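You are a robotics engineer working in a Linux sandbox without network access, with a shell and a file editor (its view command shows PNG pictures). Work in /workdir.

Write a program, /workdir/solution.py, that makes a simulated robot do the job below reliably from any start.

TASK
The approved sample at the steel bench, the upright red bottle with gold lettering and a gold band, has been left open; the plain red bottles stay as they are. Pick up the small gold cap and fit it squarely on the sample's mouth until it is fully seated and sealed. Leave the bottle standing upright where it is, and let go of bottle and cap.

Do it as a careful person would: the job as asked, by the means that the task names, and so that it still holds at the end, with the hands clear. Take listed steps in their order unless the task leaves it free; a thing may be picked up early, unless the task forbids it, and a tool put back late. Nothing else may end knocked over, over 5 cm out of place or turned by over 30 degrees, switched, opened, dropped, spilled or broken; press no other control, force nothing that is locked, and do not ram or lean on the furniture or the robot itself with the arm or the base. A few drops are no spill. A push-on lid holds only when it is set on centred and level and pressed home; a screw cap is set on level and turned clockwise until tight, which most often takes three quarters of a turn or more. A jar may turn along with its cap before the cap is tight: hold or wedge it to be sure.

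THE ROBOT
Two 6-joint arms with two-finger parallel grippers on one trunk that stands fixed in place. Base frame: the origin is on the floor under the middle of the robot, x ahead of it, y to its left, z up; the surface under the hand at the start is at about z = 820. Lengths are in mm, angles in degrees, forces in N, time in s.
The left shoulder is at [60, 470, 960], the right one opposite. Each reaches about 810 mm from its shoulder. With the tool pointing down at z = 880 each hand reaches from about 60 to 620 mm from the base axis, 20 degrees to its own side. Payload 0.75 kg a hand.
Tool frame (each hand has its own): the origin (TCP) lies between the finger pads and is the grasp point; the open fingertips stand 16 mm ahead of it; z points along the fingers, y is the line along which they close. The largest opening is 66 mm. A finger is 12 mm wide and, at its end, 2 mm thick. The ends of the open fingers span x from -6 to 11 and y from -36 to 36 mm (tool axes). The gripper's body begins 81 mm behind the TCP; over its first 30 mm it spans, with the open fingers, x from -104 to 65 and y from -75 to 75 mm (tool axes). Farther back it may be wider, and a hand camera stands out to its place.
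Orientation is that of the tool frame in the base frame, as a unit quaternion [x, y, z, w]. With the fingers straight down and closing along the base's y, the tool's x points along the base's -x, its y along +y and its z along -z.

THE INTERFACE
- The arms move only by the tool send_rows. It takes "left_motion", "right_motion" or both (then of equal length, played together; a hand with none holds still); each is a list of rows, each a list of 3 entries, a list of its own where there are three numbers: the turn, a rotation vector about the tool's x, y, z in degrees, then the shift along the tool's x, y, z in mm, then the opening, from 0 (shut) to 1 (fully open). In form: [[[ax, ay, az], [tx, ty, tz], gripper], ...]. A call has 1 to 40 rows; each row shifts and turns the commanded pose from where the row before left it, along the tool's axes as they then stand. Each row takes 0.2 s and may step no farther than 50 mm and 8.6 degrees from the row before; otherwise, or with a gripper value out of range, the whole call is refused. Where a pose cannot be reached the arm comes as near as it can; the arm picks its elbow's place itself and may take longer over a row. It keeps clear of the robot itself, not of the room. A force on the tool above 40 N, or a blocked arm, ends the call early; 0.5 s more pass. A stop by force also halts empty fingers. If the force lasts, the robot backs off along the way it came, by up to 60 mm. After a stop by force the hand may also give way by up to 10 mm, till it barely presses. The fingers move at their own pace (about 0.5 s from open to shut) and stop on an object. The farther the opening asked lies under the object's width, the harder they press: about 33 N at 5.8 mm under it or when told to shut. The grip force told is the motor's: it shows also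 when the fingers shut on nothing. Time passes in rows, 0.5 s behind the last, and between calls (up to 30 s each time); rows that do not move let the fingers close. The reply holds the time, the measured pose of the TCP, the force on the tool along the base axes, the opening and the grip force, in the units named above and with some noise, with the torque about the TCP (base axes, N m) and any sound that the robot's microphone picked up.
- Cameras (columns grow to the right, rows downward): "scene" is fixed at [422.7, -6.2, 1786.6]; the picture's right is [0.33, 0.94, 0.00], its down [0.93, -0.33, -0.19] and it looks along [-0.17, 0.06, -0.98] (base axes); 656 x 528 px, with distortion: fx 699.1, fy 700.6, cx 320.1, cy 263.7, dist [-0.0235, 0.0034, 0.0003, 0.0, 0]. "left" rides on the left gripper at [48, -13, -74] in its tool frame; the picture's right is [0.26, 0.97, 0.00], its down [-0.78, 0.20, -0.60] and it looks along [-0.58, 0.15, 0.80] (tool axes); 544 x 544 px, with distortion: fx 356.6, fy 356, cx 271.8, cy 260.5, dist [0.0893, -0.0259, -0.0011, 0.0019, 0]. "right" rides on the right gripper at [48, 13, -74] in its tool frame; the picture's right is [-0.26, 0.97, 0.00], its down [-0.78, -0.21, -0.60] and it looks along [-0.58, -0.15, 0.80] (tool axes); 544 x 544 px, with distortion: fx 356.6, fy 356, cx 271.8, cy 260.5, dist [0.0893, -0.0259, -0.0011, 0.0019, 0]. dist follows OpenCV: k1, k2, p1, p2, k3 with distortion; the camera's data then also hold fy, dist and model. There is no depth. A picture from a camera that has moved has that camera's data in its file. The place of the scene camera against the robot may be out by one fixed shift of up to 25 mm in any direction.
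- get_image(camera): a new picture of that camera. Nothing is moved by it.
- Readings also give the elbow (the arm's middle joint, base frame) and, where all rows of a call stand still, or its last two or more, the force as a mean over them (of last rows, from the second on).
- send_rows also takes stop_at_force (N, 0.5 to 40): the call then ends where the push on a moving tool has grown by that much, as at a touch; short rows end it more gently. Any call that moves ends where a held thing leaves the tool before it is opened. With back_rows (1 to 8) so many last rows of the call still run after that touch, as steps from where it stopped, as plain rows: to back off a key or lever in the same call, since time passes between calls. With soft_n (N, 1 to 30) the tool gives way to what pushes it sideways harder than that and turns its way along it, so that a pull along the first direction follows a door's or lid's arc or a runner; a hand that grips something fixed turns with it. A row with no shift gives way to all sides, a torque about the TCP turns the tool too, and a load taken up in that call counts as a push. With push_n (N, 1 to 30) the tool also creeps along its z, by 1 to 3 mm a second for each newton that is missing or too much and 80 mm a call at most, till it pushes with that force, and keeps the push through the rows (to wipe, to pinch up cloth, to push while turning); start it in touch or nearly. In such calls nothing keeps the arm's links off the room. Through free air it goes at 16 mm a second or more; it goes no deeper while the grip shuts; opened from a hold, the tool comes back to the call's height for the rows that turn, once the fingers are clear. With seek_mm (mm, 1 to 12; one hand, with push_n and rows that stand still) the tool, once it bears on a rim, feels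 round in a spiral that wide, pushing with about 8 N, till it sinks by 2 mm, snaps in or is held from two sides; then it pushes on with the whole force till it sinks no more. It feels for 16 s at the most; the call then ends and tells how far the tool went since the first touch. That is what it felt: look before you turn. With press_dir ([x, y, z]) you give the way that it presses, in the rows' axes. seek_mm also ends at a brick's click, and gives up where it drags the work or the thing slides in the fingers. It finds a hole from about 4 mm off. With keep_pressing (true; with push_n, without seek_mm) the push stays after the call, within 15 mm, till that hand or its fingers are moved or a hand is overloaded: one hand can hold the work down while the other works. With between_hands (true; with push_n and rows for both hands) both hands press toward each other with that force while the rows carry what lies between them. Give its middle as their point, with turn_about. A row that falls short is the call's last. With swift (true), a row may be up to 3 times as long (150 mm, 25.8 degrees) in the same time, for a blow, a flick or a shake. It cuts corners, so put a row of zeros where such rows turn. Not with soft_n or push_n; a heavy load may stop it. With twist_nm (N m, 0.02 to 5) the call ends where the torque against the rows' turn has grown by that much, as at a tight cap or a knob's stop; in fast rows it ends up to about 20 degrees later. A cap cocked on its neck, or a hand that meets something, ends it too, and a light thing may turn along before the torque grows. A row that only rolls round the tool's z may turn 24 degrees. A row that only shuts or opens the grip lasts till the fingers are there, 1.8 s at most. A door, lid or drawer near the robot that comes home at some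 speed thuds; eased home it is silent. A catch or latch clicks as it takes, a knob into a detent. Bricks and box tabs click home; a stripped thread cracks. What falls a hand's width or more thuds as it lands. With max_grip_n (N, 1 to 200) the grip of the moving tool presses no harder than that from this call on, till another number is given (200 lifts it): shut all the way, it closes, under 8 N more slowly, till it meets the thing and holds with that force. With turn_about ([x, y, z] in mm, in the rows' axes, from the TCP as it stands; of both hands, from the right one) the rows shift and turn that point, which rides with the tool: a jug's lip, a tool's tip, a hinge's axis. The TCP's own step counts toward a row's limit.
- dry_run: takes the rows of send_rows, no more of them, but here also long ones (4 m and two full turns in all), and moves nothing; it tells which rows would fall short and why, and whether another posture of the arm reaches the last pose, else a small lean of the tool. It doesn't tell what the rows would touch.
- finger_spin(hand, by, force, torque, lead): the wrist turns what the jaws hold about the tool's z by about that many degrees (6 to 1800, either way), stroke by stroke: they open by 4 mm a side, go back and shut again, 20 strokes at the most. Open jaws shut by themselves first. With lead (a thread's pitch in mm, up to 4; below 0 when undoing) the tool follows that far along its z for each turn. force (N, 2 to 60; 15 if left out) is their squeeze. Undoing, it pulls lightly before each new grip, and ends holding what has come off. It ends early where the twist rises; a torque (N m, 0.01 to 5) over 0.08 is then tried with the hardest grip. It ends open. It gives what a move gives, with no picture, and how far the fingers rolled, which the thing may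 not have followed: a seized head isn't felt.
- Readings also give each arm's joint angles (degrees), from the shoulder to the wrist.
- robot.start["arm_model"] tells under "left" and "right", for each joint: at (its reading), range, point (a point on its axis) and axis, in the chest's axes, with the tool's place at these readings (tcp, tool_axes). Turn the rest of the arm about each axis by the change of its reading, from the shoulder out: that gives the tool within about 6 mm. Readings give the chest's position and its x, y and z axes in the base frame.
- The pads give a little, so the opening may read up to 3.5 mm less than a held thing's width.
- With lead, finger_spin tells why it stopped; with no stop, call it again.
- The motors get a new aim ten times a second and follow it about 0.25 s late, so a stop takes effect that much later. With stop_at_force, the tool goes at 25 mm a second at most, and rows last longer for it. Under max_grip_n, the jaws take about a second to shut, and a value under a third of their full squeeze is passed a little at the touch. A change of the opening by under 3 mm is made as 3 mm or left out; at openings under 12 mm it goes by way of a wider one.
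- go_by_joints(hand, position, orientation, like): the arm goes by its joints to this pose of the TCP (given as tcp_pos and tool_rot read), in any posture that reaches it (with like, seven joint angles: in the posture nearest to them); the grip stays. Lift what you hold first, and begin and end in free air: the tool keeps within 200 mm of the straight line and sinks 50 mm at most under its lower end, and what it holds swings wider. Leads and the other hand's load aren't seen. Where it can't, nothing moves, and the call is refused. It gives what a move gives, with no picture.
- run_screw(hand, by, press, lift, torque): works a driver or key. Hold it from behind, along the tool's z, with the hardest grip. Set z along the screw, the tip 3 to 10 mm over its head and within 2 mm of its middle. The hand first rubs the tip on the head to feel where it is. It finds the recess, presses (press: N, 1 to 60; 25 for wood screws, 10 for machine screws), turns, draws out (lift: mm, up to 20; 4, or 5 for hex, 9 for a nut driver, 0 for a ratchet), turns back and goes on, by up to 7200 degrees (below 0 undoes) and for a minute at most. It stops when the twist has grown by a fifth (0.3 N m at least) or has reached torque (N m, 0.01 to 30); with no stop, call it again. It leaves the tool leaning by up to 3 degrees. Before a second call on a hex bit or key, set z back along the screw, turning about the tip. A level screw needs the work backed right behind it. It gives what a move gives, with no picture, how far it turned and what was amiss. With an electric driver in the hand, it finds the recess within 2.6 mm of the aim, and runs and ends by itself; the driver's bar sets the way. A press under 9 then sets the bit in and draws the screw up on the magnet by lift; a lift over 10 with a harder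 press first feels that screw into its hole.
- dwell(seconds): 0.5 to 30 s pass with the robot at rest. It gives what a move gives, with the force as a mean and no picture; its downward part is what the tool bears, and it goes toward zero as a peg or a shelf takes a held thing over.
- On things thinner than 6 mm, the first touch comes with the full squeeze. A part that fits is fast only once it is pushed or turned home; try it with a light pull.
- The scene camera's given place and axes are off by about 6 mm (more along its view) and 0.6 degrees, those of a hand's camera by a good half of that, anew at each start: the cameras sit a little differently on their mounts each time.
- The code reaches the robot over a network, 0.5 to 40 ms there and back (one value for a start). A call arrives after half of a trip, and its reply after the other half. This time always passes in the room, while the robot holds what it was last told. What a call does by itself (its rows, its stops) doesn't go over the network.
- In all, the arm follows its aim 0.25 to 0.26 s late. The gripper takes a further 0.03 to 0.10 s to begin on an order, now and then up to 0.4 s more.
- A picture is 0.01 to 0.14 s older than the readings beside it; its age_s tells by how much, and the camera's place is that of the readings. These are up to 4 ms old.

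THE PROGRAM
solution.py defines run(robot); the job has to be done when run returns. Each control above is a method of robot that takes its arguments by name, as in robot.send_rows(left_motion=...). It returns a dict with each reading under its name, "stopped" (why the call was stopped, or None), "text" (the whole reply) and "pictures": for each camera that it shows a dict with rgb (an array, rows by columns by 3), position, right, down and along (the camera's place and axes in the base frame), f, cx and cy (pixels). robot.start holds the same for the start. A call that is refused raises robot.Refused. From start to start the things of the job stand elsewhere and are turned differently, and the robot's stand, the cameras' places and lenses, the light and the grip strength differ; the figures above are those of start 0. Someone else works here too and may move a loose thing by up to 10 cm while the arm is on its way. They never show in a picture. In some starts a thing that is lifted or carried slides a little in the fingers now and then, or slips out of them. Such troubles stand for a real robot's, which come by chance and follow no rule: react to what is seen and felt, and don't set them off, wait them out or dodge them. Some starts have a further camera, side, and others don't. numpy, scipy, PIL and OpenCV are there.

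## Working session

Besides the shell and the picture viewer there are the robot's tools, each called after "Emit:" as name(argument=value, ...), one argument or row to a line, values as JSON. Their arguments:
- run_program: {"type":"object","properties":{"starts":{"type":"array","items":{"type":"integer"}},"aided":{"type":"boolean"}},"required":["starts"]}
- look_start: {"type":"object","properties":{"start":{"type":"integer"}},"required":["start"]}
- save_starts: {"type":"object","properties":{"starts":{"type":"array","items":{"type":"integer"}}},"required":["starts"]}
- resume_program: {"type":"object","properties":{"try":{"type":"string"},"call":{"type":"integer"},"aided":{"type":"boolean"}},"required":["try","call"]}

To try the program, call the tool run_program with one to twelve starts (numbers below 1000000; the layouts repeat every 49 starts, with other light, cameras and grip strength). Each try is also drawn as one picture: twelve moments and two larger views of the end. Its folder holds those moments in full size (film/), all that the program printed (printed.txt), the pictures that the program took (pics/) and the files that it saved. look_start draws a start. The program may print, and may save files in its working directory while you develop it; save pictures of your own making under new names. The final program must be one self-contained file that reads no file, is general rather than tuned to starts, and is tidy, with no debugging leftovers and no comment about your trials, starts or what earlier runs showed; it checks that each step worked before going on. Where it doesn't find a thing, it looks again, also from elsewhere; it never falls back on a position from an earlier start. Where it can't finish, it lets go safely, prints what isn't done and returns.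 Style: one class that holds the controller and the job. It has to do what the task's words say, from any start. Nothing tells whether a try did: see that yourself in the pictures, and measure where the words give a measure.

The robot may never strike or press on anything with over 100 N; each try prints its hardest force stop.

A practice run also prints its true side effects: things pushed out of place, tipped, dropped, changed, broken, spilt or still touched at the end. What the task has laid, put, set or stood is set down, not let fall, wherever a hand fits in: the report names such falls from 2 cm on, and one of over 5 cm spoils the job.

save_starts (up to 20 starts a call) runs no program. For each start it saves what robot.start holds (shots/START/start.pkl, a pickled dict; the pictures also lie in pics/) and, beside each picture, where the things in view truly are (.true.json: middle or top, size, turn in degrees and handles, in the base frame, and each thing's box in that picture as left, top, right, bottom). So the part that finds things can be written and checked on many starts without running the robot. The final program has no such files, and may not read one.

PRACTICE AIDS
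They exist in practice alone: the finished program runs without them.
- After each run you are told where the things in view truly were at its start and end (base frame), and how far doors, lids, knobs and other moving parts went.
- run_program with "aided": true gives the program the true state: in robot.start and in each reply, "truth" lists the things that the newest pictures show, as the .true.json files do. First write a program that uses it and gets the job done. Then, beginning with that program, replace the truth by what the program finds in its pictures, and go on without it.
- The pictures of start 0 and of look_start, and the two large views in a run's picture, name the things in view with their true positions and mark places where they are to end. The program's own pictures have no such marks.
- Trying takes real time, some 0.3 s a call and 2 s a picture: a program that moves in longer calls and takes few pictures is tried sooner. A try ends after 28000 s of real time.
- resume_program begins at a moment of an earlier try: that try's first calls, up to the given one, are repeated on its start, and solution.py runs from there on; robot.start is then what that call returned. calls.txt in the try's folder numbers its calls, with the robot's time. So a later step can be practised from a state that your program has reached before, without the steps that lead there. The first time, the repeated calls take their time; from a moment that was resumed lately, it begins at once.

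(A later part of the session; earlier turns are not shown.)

Emit:
run_program(
  starts=[49,50,51,52,53,54,55,56,57,58,59,60],
  aided=true,
)

```text
start 49: the program ran to its end; ended at 73 s after 57 calls; force stops 0; side effects: none; picture: runs/019_start49/film.png
truly, at the start (base frame, mm): approved sample bottle middle [390.0, -56.0, 942.0], turned -90.0 degrees; bench scale tare button middle [294.0, -111.0, 839.0], slid to -0.0 (shut 0.0, open 2.0); bench scale middle [380.0, -56.0, 829.0], turned -90.0 degrees; gold bottle cap middle [450.0, 144.0, 833.0], turned -90.0 degrees
truly, at the end (base frame, mm): approved sample bottle middle [390.0, -56.0, 942.0], turned -90.0 degrees; gold bottle cap middle [390.0, -56.0, 1037.0], turned -109.0 degrees; bench scale tare button middle [294.0, -111.0, 839.0], slid to -0.0 (shut 0.0, open 2.0); bench scale middle [380.0, -56.0, 829.0], turned -90.0 degrees; plain red bottle middle [575.0, 364.0, 924.0], turned -10.0 degrees; gold band decal middle [533.0, -255.0, 820.0], its own corners [[517.0, -181.0, 820.0], [523.0, -331.0, 820.0], [549.0, -330.0, 820.0], [543.0, -180.0, 820.0]], 100% lying open
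truly, parts that move: bench scale tare button slides from 0 (shut) to 2 (open) mm: -0 at the start, -0 to -0 on the way, -0 at the end; conveyor main switch turns from 0 (shut) to 90 (open) degrees: 90 at the start, 90 to 90 on the way, 90 at the end; speed dial turns from 0 (shut) to 180 (open) degrees: 90 at the start, 90 to 90 on the way, 90 at the end; green start key slides from 0 (shut) to 6 (open) mm: -0 at the start, -0 to -0 on the way, -0 at the end; red stop key slides from 0 (shut) to 6 (open) mm: -0 at the start, -0 to -0 on the way, -0 at the end; emergency stop slides from 0 (shut) to 9 (open) mm: 0 at the start, 0 to 0 on the way, 0 at the end
Done: the cap is seated on the sample.
END t 72.5 calls 58 snapped True dips O presses 0 TRUE rel [  0.    0.  -22.5] tilt 0 0 maxtilt 1 stops 0

start 50: the program ran to its end; ended at 80 s after 60 calls; force stops 0; side effects: none; picture: runs/019_start50/film.png
truly, at the start (base frame, mm): approved sample bottle middle [440.0, -41.0, 942.0], turned -90.0 degrees; bench scale tare button middle [344.0, -96.0, 839.0], slid to -0.0 (shut 0.0, open 2.0); bench scale middle [430.0, -41.0, 829.0], turned -90.0 degrees; gold bottle cap middle [500.0, 159.0, 833.0], turned -90.0 degrees
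truly, at the end (base frame, mm): approved sample bottle middle [440.0, -41.0, 942.0], turned -90.0 degrees; gold bottle cap middle [440.0, -41.0, 1037.0], turned -106.0 degrees; bench scale tare button middle [344.0, -96.0, 839.0], slid to -0.0 (shut 0.0, open 2.0); bench scale middle [430.0, -41.0, 829.0], turned -90.0 degrees
truly, parts that move: bench scale tare button slides from 0 (shut) to 2 (open) mm: -0 at the start, -0 to -0 on the way, -0 at the end; conveyor main switch turns from 0 (shut) to 90 (open) degrees: 90 at the start, 90 to 90 on the way, 90 at the end; speed dial turns from 0 (shut) to 180 (open) degrees: 90 at the start, 90 to 90 on the way, 90 at the end
Done: the cap is seated on the sample.
END t 80.1 calls 61 snapped True dips O presses 0 TRUE rel [  0.    0.  -22.5] tilt 0 0 maxtilt 1 stops 0

start 51: the program ran to its end; ended at 73 s after 58 calls; force stops 0; side effects: none; picture: runs/019_start51/film.png
truly, at the start (base frame, mm): approved sample bottle middle [390.0, -78.0, 942.0], turned -90.0 degrees; bench scale tare button middle [294.0, -133.0, 839.0], slid to -0.0 (shut 0.0, open 2.0); bench scale middle [380.0, -78.0, 829.0], turned -90.0 degrees; gold bottle cap middle [450.0, 122.0, 833.0], turned -90.0 degrees
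truly, at the end (base frame, mm): approved sample bottle middle [391.0, -78.0, 942.0], turned -90.0 degrees; gold bottle cap middle [391.0, -78.0, 1037.0], turned -108.0 degrees; bench scale tare button middle [294.0, -133.0, 839.0], slid to -0.0 (shut 0.0, open 2.0); bench scale middle [380.0, -78.0, 829.0], turned -90.0 degrees; plain red bottle middle [575.0, 342.0, 924.0], turned -10.0 degrees; gold band decal middle [533.0, -305.0, 820.0], its own corners [[517.0, -231.0, 820.0], [523.0, -381.0, 820.0], [549.0, -380.0, 820.0], [543.0, -230.0, 820.0]], 100% lying open
truly, parts that move: bench scale tare button slides from 0 (shut) to 2 (open) mm: -0 at the start, -0 to -0 on the way, -0 at the end; conveyor main switch turns from 0 (shut) to 90 (open) degrees: 90 at the start, 90 to 90 on the way, 90 at the end; speed dial turns from 0 (shut) to 180 (open) degrees: 90 at the start, 90 to 90 on the way, 90 at the end; green start key slides from 0 (shut) to 6 (open) mm: -0 at the start, -0 to -0 on the way, -0 at the end; red stop key slides from 0 (shut) to 6 (open) mm: -0 at the start, -0 to -0 on the way, -0 at the end
Done: the cap is seated on the sample.
END t 73.2 calls 59 snapped True dips O presses 0 TRUE rel [  0.    0.  -22.5] tilt 0 0 maxtilt 0 stops 0

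start 52: the program ran to its end; ended at 79 s after 64 calls; force stops 0; side effects: none; picture: runs/019_start52/film.png
truly, at the start (base frame, mm): approved sample bottle middle [338.0, -100.0, 942.0], turned -90.0 degrees; bench scale tare button middle [242.0, -155.0, 839.0], slid to -0.0 (shut 0.0, open 2.0); bench scale middle [328.0, -100.0, 829.0], turned -90.0 degrees; gold bottle cap middle [398.0, 100.0, 833.0], turned -90.0 degrees; gold band decal middle [533.0, -205.0, 820.0], its own corners [[517.0, -130.0, 820.0], [523.0, -280.0, 820.0], [549.0, -280.0, 820.0], [543.0, -130.0, 820.0]], 100% lying open; plain red bottle middle [523.0, 320.0, 924.0], turned -10.0 degrees; green rubber squeegee middle [508.0, 210.0, 822.0], turned -102.0 degrees; gold band decal middle [576.0, -205.0, 820.0], its own corners [[563.0, -130.0, 820.0], [563.0, -280.0, 820.0], [589.0, -280.0, 820.0], [589.0, -130.0, 820.0]], 100% lying open; film with spare decals middle [578.0, -235.0, 820.0], its own corners [[511.0, -115.0, 820.0], [510.0, -355.0, 820.0], [645.0, -355.0, 820.0], [646.0, -115.0, 820.0]], 100% lying open; steel water bowl middle [583.0, 50.0, 850.0], turned -90.0 degrees
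truly, at the end (base frame, mm): approved sample bottle middle [338.0, -100.0, 942.0], turned -90.0 degrees; gold bottle cap middle [338.0, -100.0, 1037.0], turned -107.0 degrees; bench scale tare button middle [242.0, -155.0, 839.0], slid to -0.0 (shut 0.0, open 2.0); bench scale middle [328.0, -100.0, 829.0], turned -90.0 degrees; plain red bottle middle [523.0, 320.0, 924.0], turned -10.0 degrees; green rubber squeegee middle [508.0, 210.0, 822.0], turned -102.0 degrees; gold band decal middle [533.0, -205.0, 820.0], its own corners [[517.0, -130.0, 820.0], [523.0, -280.0, 820.0], [549.0, -280.0, 820.0], [543.0, -130.0, 820.0]], 100% lying open
truly, parts that move: bench scale tare button slides from 0 (shut) to 2 (open) mm: -0 at the start, -0 to -0 on the way, -0 at the end; conveyor main switch turns from 0 (shut) to 90 (open) degrees: 90 at the start, 90 to 90 on the way, 90 at the end; speed dial turns from 0 (shut) to 180 (open) degrees: 90 at the start, 90 to 90 on the way, 90 at the end; green start key slides from 0 (shut) to 6 (open) mm: -0 at the start, -0 to -0 on the way, -0 at the end; red stop key slides from 0 (shut) to 6 (open) mm: -0 at the start, -0 to -0 on the way, -0 at the end; emergency stop slides from 0 (shut) to 9 (open) mm: 0 at the start, 0 to 0 on the way, 0 at the end
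Done: the cap is seated on the sample.
END t 79.4 calls 65 snapped True dips O presses 0 TRUE rel [  0.    0.  -22.5] tilt 0 0 maxtilt 0 stops 0

start 53: the program ran to its end; ended at 75 s after 61 calls; force stops 0; side effects: none; picture: runs/019_start53/film.png
truly, at the start (base frame, mm): approved sample bottle middle [340.0, -98.0, 942.0], turned -90.0 degrees; bench scale tare button middle [244.0, -153.0, 839.0], slid to -0.0 (shut 0.0, open 2.0); bench scale middle [330.0, -98.0, 829.0], turned -90.0 degrees; gold bottle cap middle [400.0, 102.0, 833.0], turned -90.0 degrees; gold band decal middle [483.0, -255.0, 820.0], its own corners [[467.0, -181.0, 820.0], [473.0, -331.0, 820.0], [499.0, -330.0, 820.0], [493.0, -180.0, 820.0]], 100% lying open; plain red bottle middle [525.0, 322.0, 924.0], turned -10.0 degrees; green rubber squeegee middle [510.0, 212.0, 822.0], turned -102.0 degrees; gold band decal middle [526.0, -255.0, 820.0], its own corners [[513.0, -180.0, 820.0], [513.0, -330.0, 820.0], [539.0, -330.0, 820.0], [539.0, -180.0, 820.0]], 100% lying open; film with spare decals middle [528.0, -285.0, 820.0], its own corners [[460.0, -165.0, 820.0], [460.0, -405.0, 820.0], [595.0, -405.0, 820.0], [595.0, -165.0, 820.0]], 100% lying open
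truly, at the end (base frame, mm): approved sample bottle middle [340.0, -98.0, 942.0], turned -91.0 degrees; gold bottle cap middle [340.0, -98.0, 1037.0], turned -111.0 degrees; bench scale tare button middle [244.0, -153.0, 839.0], slid to -0.0 (shut 0.0, open 2.0); bench scale middle [330.0, -98.0, 829.0], turned -90.0 degrees; plain red bottle middle [525.0, 322.0, 924.0], turned -10.0 degrees; gold band decal middle [483.0, -255.0, 820.0], its own corners [[467.0, -181.0, 820.0], [473.0, -331.0, 820.0], [499.0, -330.0, 820.0], [493.0, -180.0, 820.0]], 100% lying open; gold band decal middle [526.0, -255.0, 820.0], its own corners [[513.0, -180.0, 820.0], [513.0, -330.0, 820.0], [539.0, -330.0, 820.0], [539.0, -180.0, 820.0]], 100% lying open; film with spare decals middle [528.0, -285.0, 820.0], its own corners [[460.0, -165.0, 820.0], [460.0, -405.0, 820.0], [595.0, -405.0, 820.0], [595.0, -165.0, 820.0]], 100% lying open; green rubber squeegee middle [510.0, 212.0, 822.0], turned -102.0 degrees; gold name decal middle [526.0, -372.0, 820.0], its own corners [[476.0, -357.0, 820.0], [478.0, -393.0, 820.0], [576.0, -388.0, 820.0], [574.0, -352.0, 820.0]], 100% lying open
truly, parts that move: bench scale tare button slides from 0 (shut) to 2 (open) mm: -0 at the start, -0 to -0 on the way, -0 at the end; conveyor main switch turns from 0 (shut) to 90 (open) degrees: 90 at the start, 90 to 90 on the way, 90 at the end; speed dial turns from 0 (shut) to 180 (open) degrees: 90 at the start, 90 to 90 on the way, 90 at the end; green start key slides from 0 (shut) to 6 (open) mm: -0 at the start, -0 to -0 on the way, -0 at the end; red stop key slides from 0 (shut) to 6 (open) mm: -0 at the start, -0 to -0 on the way, -0 at the end; emergency stop slides from 0 (shut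) to 9 (open) mm: 0 at the start, 0 to 0 on the way, 0 at the end
Done: the cap is seated on the sample.
END t 74.8 calls 62 snapped True dips O presses 0 TRUE rel [  0.    0.  -22.5] tilt 0 0 maxtilt 0 stops 0

start 54: the program ran to its end; ended at 73 s after 59 calls; force stops 0; side effects: none; picture: runs/019_start54/film.png
truly, at the start (base frame, mm): approved sample bottle middle [347.0, -150.0, 942.0], turned -90.0 degrees; bench scale tare button middle [251.0, -205.0, 839.0], slid to -0.0 (shut 0.0, open 2.0); bench scale middle [337.0, -150.0, 829.0], turned -90.0 degrees; plain red bottle middle [532.0, 270.0, 924.0], turned -10.0 degrees; water spray trigger middle [640.0, 635.0, 1000.0], turned to -0.0 degrees (shut 0.0, open 20.0); gold bottle cap middle [407.0, 50.0, 833.0], turned -90.0 degrees; gold band decal middle [533.0, -255.0, 820.0], its own corners [[517.0, -181.0, 820.0], [523.0, -331.0, 820.0], [549.0, -330.0, 820.0], [543.0, -180.0, 820.0]], 100% lying open; gold band decal middle [576.0, -255.0, 820.0], its own corners [[563.0, -180.0, 820.0], [563.0, -330.0, 820.0], [589.0, -330.0, 820.0], [589.0, -180.0, 820.0]], 100% lying open; film with spare decals middle [578.0, -285.0, 820.0], its own corners [[510.0, -165.0, 820.0], [510.0, -405.0, 820.0], [645.0, -405.0, 820.0], [645.0, -165.0, 820.0]], 100% lying open
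truly, at the end (base frame, mm): approved sample bottle middle [347.0, -150.0, 942.0], turned -90.0 degrees; gold bottle cap middle [347.0, -150.0, 1037.0], turned -67.0 degrees; bench scale tare button middle [251.0, -205.0, 839.0], slid to -0.0 (shut 0.0, open 2.0); bench scale middle [337.0, -150.0, 829.0], turned -90.0 degrees; plain red bottle middle [532.0, 270.0, 924.0], turned -10.0 degrees; gold band decal middle [533.0, -255.0, 820.0], its own corners [[517.0, -181.0, 820.0], [523.0, -331.0, 820.0], [549.0, -330.0, 820.0], [543.0, -180.0, 820.0]], 100% lying open; green rubber squeegee middle [517.0, 160.0, 822.0], turned -102.0 degrees
truly, parts that move: bench scale tare button slides from 0 (shut) to 2 (open) mm: -0 at the start, -0 to -0 on the way, -0 at the end; water spray trigger turns from 0 (shut) to 20 (open) degrees: -0 at the start, -0 to -0 on the way, -0 at the end; conveyor main switch turns from 0 (shut) to 90 (open) degrees: 90 at the start, 90 to 90 on the way, 90 at the end; speed dial turns from 0 (shut) to 180 (open) degrees: 90 at the start, 90 to 90 on the way, 90 at the end; green start key slides from 0 (shut) to 6 (open) mm: -0 at the start, -0 to -0 on the way, -0 at the end
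Done: the cap is seated on the sample.
END t 72.9 calls 60 snapped True dips O presses 0 TRUE rel [  0.    0.  -22.5] tilt 0 0 maxtilt 0 stops 0

start 55: the program ran to its end; ended at 73 s after 57 calls; force stops 0; side effects: none; picture: runs/019_start55/film.png
truly, at the start (base frame, mm): approved sample bottle middle [340.0, 4.0, 942.0], turned -90.0 degrees; gold bottle cap middle [400.0, 204.0, 833.0], turned -90.0 degrees; bench scale middle [330.0, 4.0, 829.0], turned -90.0 degrees; bench scale tare button middle [244.0, -51.0, 839.0], slid to -0.0 (shut 0.0, open 2.0); plain red bottle middle [525.0, 424.0, 924.0], turned -10.0 degrees; green rubber squeegee middle [510.0, 314.0, 822.0], turned -102.0 degrees; gold name decal middle [526.0, -372.0, 820.0], its own corners [[476.0, -357.0, 820.0], [478.0, -393.0, 820.0], [576.0, -387.0, 820.0], [574.0, -351.0, 820.0]], 100% lying open; steel water bowl middle [585.0, 154.0, 850.0], turned -90.0 degrees; square gold decal middle [441.0, -724.0, 829.0], its own corners [[431.0, -704.0, 833.0], [421.0, -734.0, 827.0], [452.0, -743.0, 826.0], [461.0, -713.0, 831.0]], 100% lying open; gold band decal middle [483.0, -255.0, 820.0], its own corners [[467.0, -180.0, 820.0], [473.0, -330.0, 820.0], [499.0, -330.0, 820.0], [493.0, -180.0, 820.0]], 100% lying open; film with spare decals middle [528.0, -285.0, 820.0], its own corners [[461.0, -165.0, 820.0], [460.0, -405.0, 820.0], [595.0, -405.0, 820.0], [596.0, -165.0, 820.0]], 100% lying open
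truly, at the end (base frame, mm): approved sample bottle middle [340.0, 4.0, 942.0], turned -90.0 degrees; gold bottle cap middle [340.0, 4.0, 1037.0], turned -112.0 degrees; bench scale tare button middle [244.0, -51.0, 839.0], slid to -0.0 (shut 0.0, open 2.0); gold band decal middle [483.0, -255.0, 820.0], its own corners [[467.0, -180.0, 820.0], [473.0, -330.0, 820.0], [499.0, -330.0, 820.0], [493.0, -180.0, 820.0]], 100% lying open; plain red bottle middle [525.0, 424.0, 924.0], turned -10.0 degrees; bench scale middle [330.0, 4.0, 829.0], turned -90.0 degrees; green rubber squeegee middle [510.0, 314.0, 822.0], turned -102.0 degrees; gold band decal middle [526.0, -255.0, 820.0], its own corners [[513.0, -180.0, 820.0], [513.0, -330.0, 820.0], [539.0, -330.0, 820.0], [539.0, -180.0, 820.0]], 100% lying open; film with spare decals middle [528.0, -285.0, 820.0], its own corners [[461.0, -165.0, 820.0], [460.0, -405.0, 820.0], [595.0, -405.0, 820.0], [596.0, -165.0, 820.0]], 100% lying open
truly, parts that move: bench scale tare button slides from 0 (shut) to 2 (open) mm: -0 at the start, -0 to -0 on the way, -0 at the end; conveyor main switch turns from 0 (shut) to 90 (open) degrees: 90 at the start, 90 to 90 on the way, 90 at the end; speed dial turns from 0 (shut) to 180 (open) degrees: 90 at the start, 90 to 90 on the way, 90 at the end; green start key slides from 0 (shut) to 6 (open) mm: -0 at the start, -0 to -0 on the way, -0 at the end
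Done: the cap is seated on the sample.
END t 72.5 calls 58 snapped True dips O presses 0 TRUE rel [  0.    0.  -22.5] tilt 0 0 maxtilt 0 stops 0

start 56: the program ran to its end; ended at 111 s after 86 calls; force stops 0; side effects: none; picture: runs/019_start56/film.png
truly, at the start (base frame, mm): approved sample bottle middle [340.0, 96.0, 942.0], turned -90.0 degrees; gold bottle cap middle [400.0, 296.0, 833.0], turned -90.0 degrees; plain red bottle middle [525.0, 516.0, 924.0], turned -10.0 degrees; green rubber squeegee middle [510.0, 406.0, 822.0], turned -102.0 degrees; square gold decal middle [441.0, -674.0, 829.0], its own corners [[431.0, -654.0, 833.0], [421.0, -684.0, 827.0], [452.0, -693.0, 826.0], [461.0, -663.0, 831.0]], 100% lying open; square gold decal middle [436.0, -693.0, 827.0], its own corners [[427.0, -672.0, 829.0], [414.0, -701.0, 826.0], [444.0, -714.0, 825.0], [457.0, -685.0, 828.0]], 100% lying open; bench scale middle [330.0, 96.0, 829.0], turned -90.0 degrees; plain red bottle middle [640.0, 426.0, 924.0], turned -90.0 degrees; gold name decal middle [526.0, -322.0, 820.0], its own corners [[476.0, -307.0, 820.0], [478.0, -343.0, 820.0], [576.0, -337.0, 820.0], [574.0, -301.0, 820.0]], 100% lying open; clear film sheet middle [514.0, -677.0, 830.0], its own corners [[422.0, -610.0, 842.0], [422.0, -747.0, 825.0], [601.0, -736.0, 825.0], [612.0, -614.0, 841.0]], 100% lying open
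truly, at the end (base frame, mm): approved sample bottle middle [340.0, 96.0, 942.0], turned -90.0 degrees; gold bottle cap middle [340.0, 96.0, 1037.0], turned -116.0 degrees; bench scale middle [330.0, 96.0, 829.0], turned -90.0 degrees; bench scale tare button middle [244.0, 41.0, 839.0], slid to -0.0 (shut 0.0, open 2.0); gold band decal middle [483.0, -205.0, 820.0], its own corners [[467.0, -130.0, 820.0], [473.0, -280.0, 820.0], [499.0, -280.0, 820.0], [493.0, -130.0, 820.0]], 100% lying open; film with spare decals middle [528.0, -235.0, 820.0], its own corners [[461.0, -115.0, 820.0], [460.0, -355.0, 820.0], [595.0, -355.0, 820.0], [596.0, -115.0, 820.0]], 100% lying open; gold band decal middle [526.0, -205.0, 820.0], its own corners [[513.0, -130.0, 820.0], [513.0, -280.0, 820.0], [539.0, -280.0, 820.0], [539.0, -130.0, 820.0]], 100% lying open; gold name decal middle [526.0, -322.0, 820.0], its own corners [[476.0, -307.0, 820.0], [478.0, -343.0, 820.0], [576.0, -337.0, 820.0], [574.0, -301.0, 820.0]], 100% lying open; green rubber squeegee middle [510.0, 406.0, 822.0], turned -102.0 degrees
truly, parts that move: bench scale tare button slides from 0 (shut) to 2 (open) mm: -0 at the start, -0 to -0 on the way, -0 at the end; water spray trigger turns from 0 (shut) to 20 (open) degrees: -0 at the start, -0 to -0 on the way, -0 at the end; conveyor main switch turns from 0 (shut) to 90 (open) degrees: 90 at the start, 90 to 90 on the way, 90 at the end; speed dial turns from 0 (shut) to 180 (open) degrees: 90 at the start, 90 to 90 on the way, 90 at the end
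Done: the cap is seated on the sample.
END t 110.7 calls 87 snapped True dips O presses 1 TRUE rel [  0.    0.  -22.5] tilt 0 0 maxtilt 0 stops 0

start 57: the program ran to its end; ended at 69 s after 56 calls; force stops 0; side effects: none; picture: runs/019_start57/film.png
truly, at the start (base frame, mm): approved sample bottle middle [340.0, -68.0, 942.0], turned -90.0 degrees; bench scale tare button middle [244.0, -123.0, 839.0], slid to -0.0 (shut 0.0, open 2.0); bench scale middle [330.0, -68.0, 829.0], turned -90.0 degrees; gold bottle cap middle [400.0, 132.0, 833.0], turned -90.0 degrees; gold band decal middle [483.0, -205.0, 820.0], its own corners [[467.0, -131.0, 820.0], [473.0, -281.0, 820.0], [499.0, -280.0, 820.0], [493.0, -130.0, 820.0]], 100% lying open; green rubber squeegee middle [510.0, 242.0, 822.0], turned -102.0 degrees; plain red bottle middle [525.0, 352.0, 924.0], turned -10.0 degrees; steel water bowl middle [585.0, 82.0, 850.0], turned -90.0 degrees; gold band decal middle [526.0, -205.0, 820.0], its own corners [[513.0, -130.0, 820.0], [513.0, -280.0, 820.0], [539.0, -280.0, 820.0], [539.0, -130.0, 820.0]], 100% lying open; film with spare decals middle [528.0, -235.0, 820.0], its own corners [[460.0, -115.0, 820.0], [460.0, -355.0, 820.0], [595.0, -355.0, 820.0], [595.0, -115.0, 820.0]], 100% lying open
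truly, at the end (base frame, mm): approved sample bottle middle [340.0, -68.0, 942.0], turned -90.0 degrees; gold bottle cap middle [340.0, -68.0, 1037.0], turned -109.0 degrees; bench scale tare button middle [244.0, -123.0, 839.0], slid to -0.0 (shut 0.0, open 2.0); bench scale middle [330.0, -68.0, 829.0], turned -90.0 degrees; plain red bottle middle [525.0, 352.0, 924.0], turned -10.0 degrees; gold band decal middle [483.0, -205.0, 820.0], its own corners [[467.0, -131.0, 820.0], [473.0, -281.0, 820.0], [499.0, -280.0, 820.0], [493.0, -130.0, 820.0]], 100% lying open; green rubber squeegee middle [510.0, 242.0, 822.0], turned -102.0 degrees; film with spare decals middle [528.0, -235.0, 820.0], its own corners [[460.0, -115.0, 820.0], [460.0, -355.0, 820.0], [595.0, -355.0, 820.0], [595.0, -115.0, 820.0]], 100% lying open; gold band decal middle [526.0, -205.0, 820.0], its own corners [[513.0, -130.0, 820.0], [513.0, -280.0, 820.0], [539.0, -280.0, 820.0], [539.0, -130.0, 820.0]], 100% lying open; gold name decal middle [526.0, -322.0, 820.0], its own corners [[476.0, -307.0, 820.0], [478.0, -343.0, 820.0], [576.0, -338.0, 820.0], [574.0, -302.0, 820.0]], 100% lying open
truly, parts that move: bench scale tare button slides from 0 (shut) to 2 (open) mm: -0 at the start, -0 to -0 on the way, -0 at the end; conveyor main switch turns from 0 (shut) to 90 (open) degrees: 90 at the start, 90 to 90 on the way, 90 at the end; speed dial turns from 0 (shut) to 180 (open) degrees: 90 at the start, 90 to 90 on the way, 90 at the end; green start key slides from 0 (shut) to 6 (open) mm: -0 at the start, -0 to -0 on the way, -0 at the end; red stop key slides from 0 (shut) to 6 (open) mm: -0 at the start, -0 to -0 on the way, -0 at the end; emergency stop slides from 0 (shut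) to 9 (open) mm: 0 at the start, 0 to 0 on the way, 0 at the end
Done: the cap is seated on the sample.
END t 69.2 calls 57 snapped True dips O presses 0 TRUE rel [  0.    0.  -22.5] tilt 0 0 maxtilt 0 stops 0

start 58: the program ran to its end; ended at 125 s after 97 calls; force stops 0; side effects: none; picture: runs/019_start58/film.png
truly, at the start (base frame, mm): approved sample bottle middle [440.0, -74.0, 942.0], turned -90.0 degrees; bench scale tare button middle [344.0, -129.0, 839.0], slid to -0.0 (shut 0.0, open 2.0); bench scale middle [430.0, -74.0, 829.0], turned -90.0 degrees; gold bottle cap middle [500.0, 126.0, 833.0], turned -90.0 degrees
truly, at the end (base frame, mm): approved sample bottle middle [440.0, -74.0, 942.0], turned -90.0 degrees; gold bottle cap middle [440.0, -74.0, 1037.0], turned -108.0 degrees; bench scale tare button middle [344.0, -129.0, 839.0], slid to -0.0 (shut 0.0, open 2.0); bench scale middle [430.0, -74.0, 829.0], turned -90.0 degrees
truly, parts that move: bench scale tare button slides from 0 (shut) to 2 (open) mm: -0 at the start, -0 to -0 on the way, -0 at the end; conveyor main switch turns from 0 (shut) to 90 (open) degrees: 90 at the start, 90 to 90 on the way, 90 at the end; speed dial turns from 0 (shut) to 180 (open) degrees: 90 at the start, 90 to 90 on the way, 90 at the end; green start key slides from 0 (shut) to 6 (open) mm: -0 at the start, -0 to -0 on the way, -0 at the end; red stop key slides from 0 (shut) to 6 (open) mm: -0 at the start, -0 to -0 on the way, -0 at the end
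Done: the cap is seated on the sample.
END t 124.8 calls 98 snapped True dips O presses 0 TRUE rel [  0.    0.  -22.5] tilt 0 0 maxtilt 1 stops 0

start 59: the program ran to its end; ended at 134 s after 108 calls; force stops 0; side effects: none; picture: runs/019_start59/film.png
truly, at the start (base frame, mm): approved sample bottle middle [390.0, -33.0, 942.0], turned -90.0 degrees; bench scale tare button middle [294.0, -88.0, 839.0], slid to -0.0 (shut 0.0, open 2.0); bench scale middle [380.0, -33.0, 829.0], turned -90.0 degrees; gold bottle cap middle [450.0, 167.0, 833.0], turned -90.0 degrees; gold band decal middle [533.0, -205.0, 820.0], its own corners [[517.0, -131.0, 820.0], [523.0, -281.0, 820.0], [549.0, -280.0, 820.0], [543.0, -130.0, 820.0]], 100% lying open
truly, at the end (base frame, mm): approved sample bottle middle [390.0, -33.0, 942.0], turned -90.0 degrees; gold bottle cap middle [390.0, -33.0, 1037.0], turned -107.0 degrees; bench scale tare button middle [294.0, -88.0, 839.0], slid to -0.0 (shut 0.0, open 2.0); bench scale middle [380.0, -33.0, 829.0], turned -90.0 degrees; plain red bottle middle [575.0, 387.0, 924.0], turned -10.0 degrees; gold band decal middle [533.0, -205.0, 820.0], its own corners [[517.0, -131.0, 820.0], [523.0, -281.0, 820.0], [549.0, -280.0, 820.0], [543.0, -130.0, 820.0]], 100% lying open
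truly, parts that move: bench scale tare button slides from 0 (shut) to 2 (open) mm: -0 at the start, -0 to -0 on the way, -0 at the end; conveyor main switch turns from 0 (shut) to 90 (open) degrees: 90 at the start, 90 to 90 on the way, 90 at the end; speed dial turns from 0 (shut) to 180 (open) degrees: 90 at the start, 90 to 90 on the way, 90 at the end; green start key slides from 0 (shut) to 6 (open) mm: -0 at the start, -0 to -0 on the way, -0 at the end; red stop key slides from 0 (shut) to 6 (open) mm: -0 at the start, -0 to -0 on the way, -0 at the end
Done: the cap is seated on the sample.
END t 134.4 calls 109 snapped True dips xO presses 1 TRUE rel [  0.    0.  -22.5] tilt 0 0 maxtilt 0 stops 0

start 60: the program ran to its end; ended at 125 s after 94 calls; force stops 0; side effects: none; picture: runs/019_start60/film.png
truly, at the start (base frame, mm): approved sample bottle middle [440.0, -142.0, 942.0], turned -90.0 degrees; bench scale tare button middle [344.0, -197.0, 839.0], slid to -0.0 (shut 0.0, open 2.0); bench scale middle [430.0, -142.0, 829.0], turned -90.0 degrees; water spray trigger middle [690.0, 585.0, 1000.0], turned to -0.0 degrees (shut 0.0, open 20.0); gold bottle cap middle [500.0, 58.0, 833.0], turned -90.0 degrees; plain red bottle middle [625.0, 278.0, 924.0], turned -10.0 degrees
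truly, at the end (base frame, mm): approved sample bottle middle [440.0, -142.0, 942.0], turned -90.0 degrees; gold bottle cap middle [440.0, -142.0, 1037.0], turned -83.0 degrees; bench scale tare button middle [344.0, -197.0, 839.0], slid to -0.0 (shut 0.0, open 2.0); bench scale middle [430.0, -142.0, 829.0], turned -90.0 degrees
truly, parts that move: bench scale tare button slides from 0 (shut) to 2 (open) mm: -0 at the start, -0 to -0 on the way, -0 at the end; water spray trigger turns from 0 (shut) to 20 (open) degrees: -0 at the start, -0 to -0 on the way, -0 at the end; conveyor main switch turns from 0 (shut) to 90 (open) degrees: 90 at the start, 90 to 90 on the way, 90 at the end; speed dial turns from 0 (shut) to 180 (open) degrees: 90 at the start, 90 to 90 on the way, 90 at the end; green start key slides from 0 (shut) to 6 (open) mm: -0 at the start, -0 to -0 on the way, -0 at the end; red stop key slides from 0 (shut) to 6 (open) mm: -0 at the start, -0 to -0 on the way, -0 at the end; emergency stop slides from 0 (shut) to 9 (open) mm: 0 at the start, 0 to 0 on the way, 0 at the end
Done: the cap is seated on the sample.
END t 125.4 calls 95 snapped True dips O presses 0 TRUE rel [  0.    0.  -22.5] tilt 0 0 maxtilt 0 stops 0
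```

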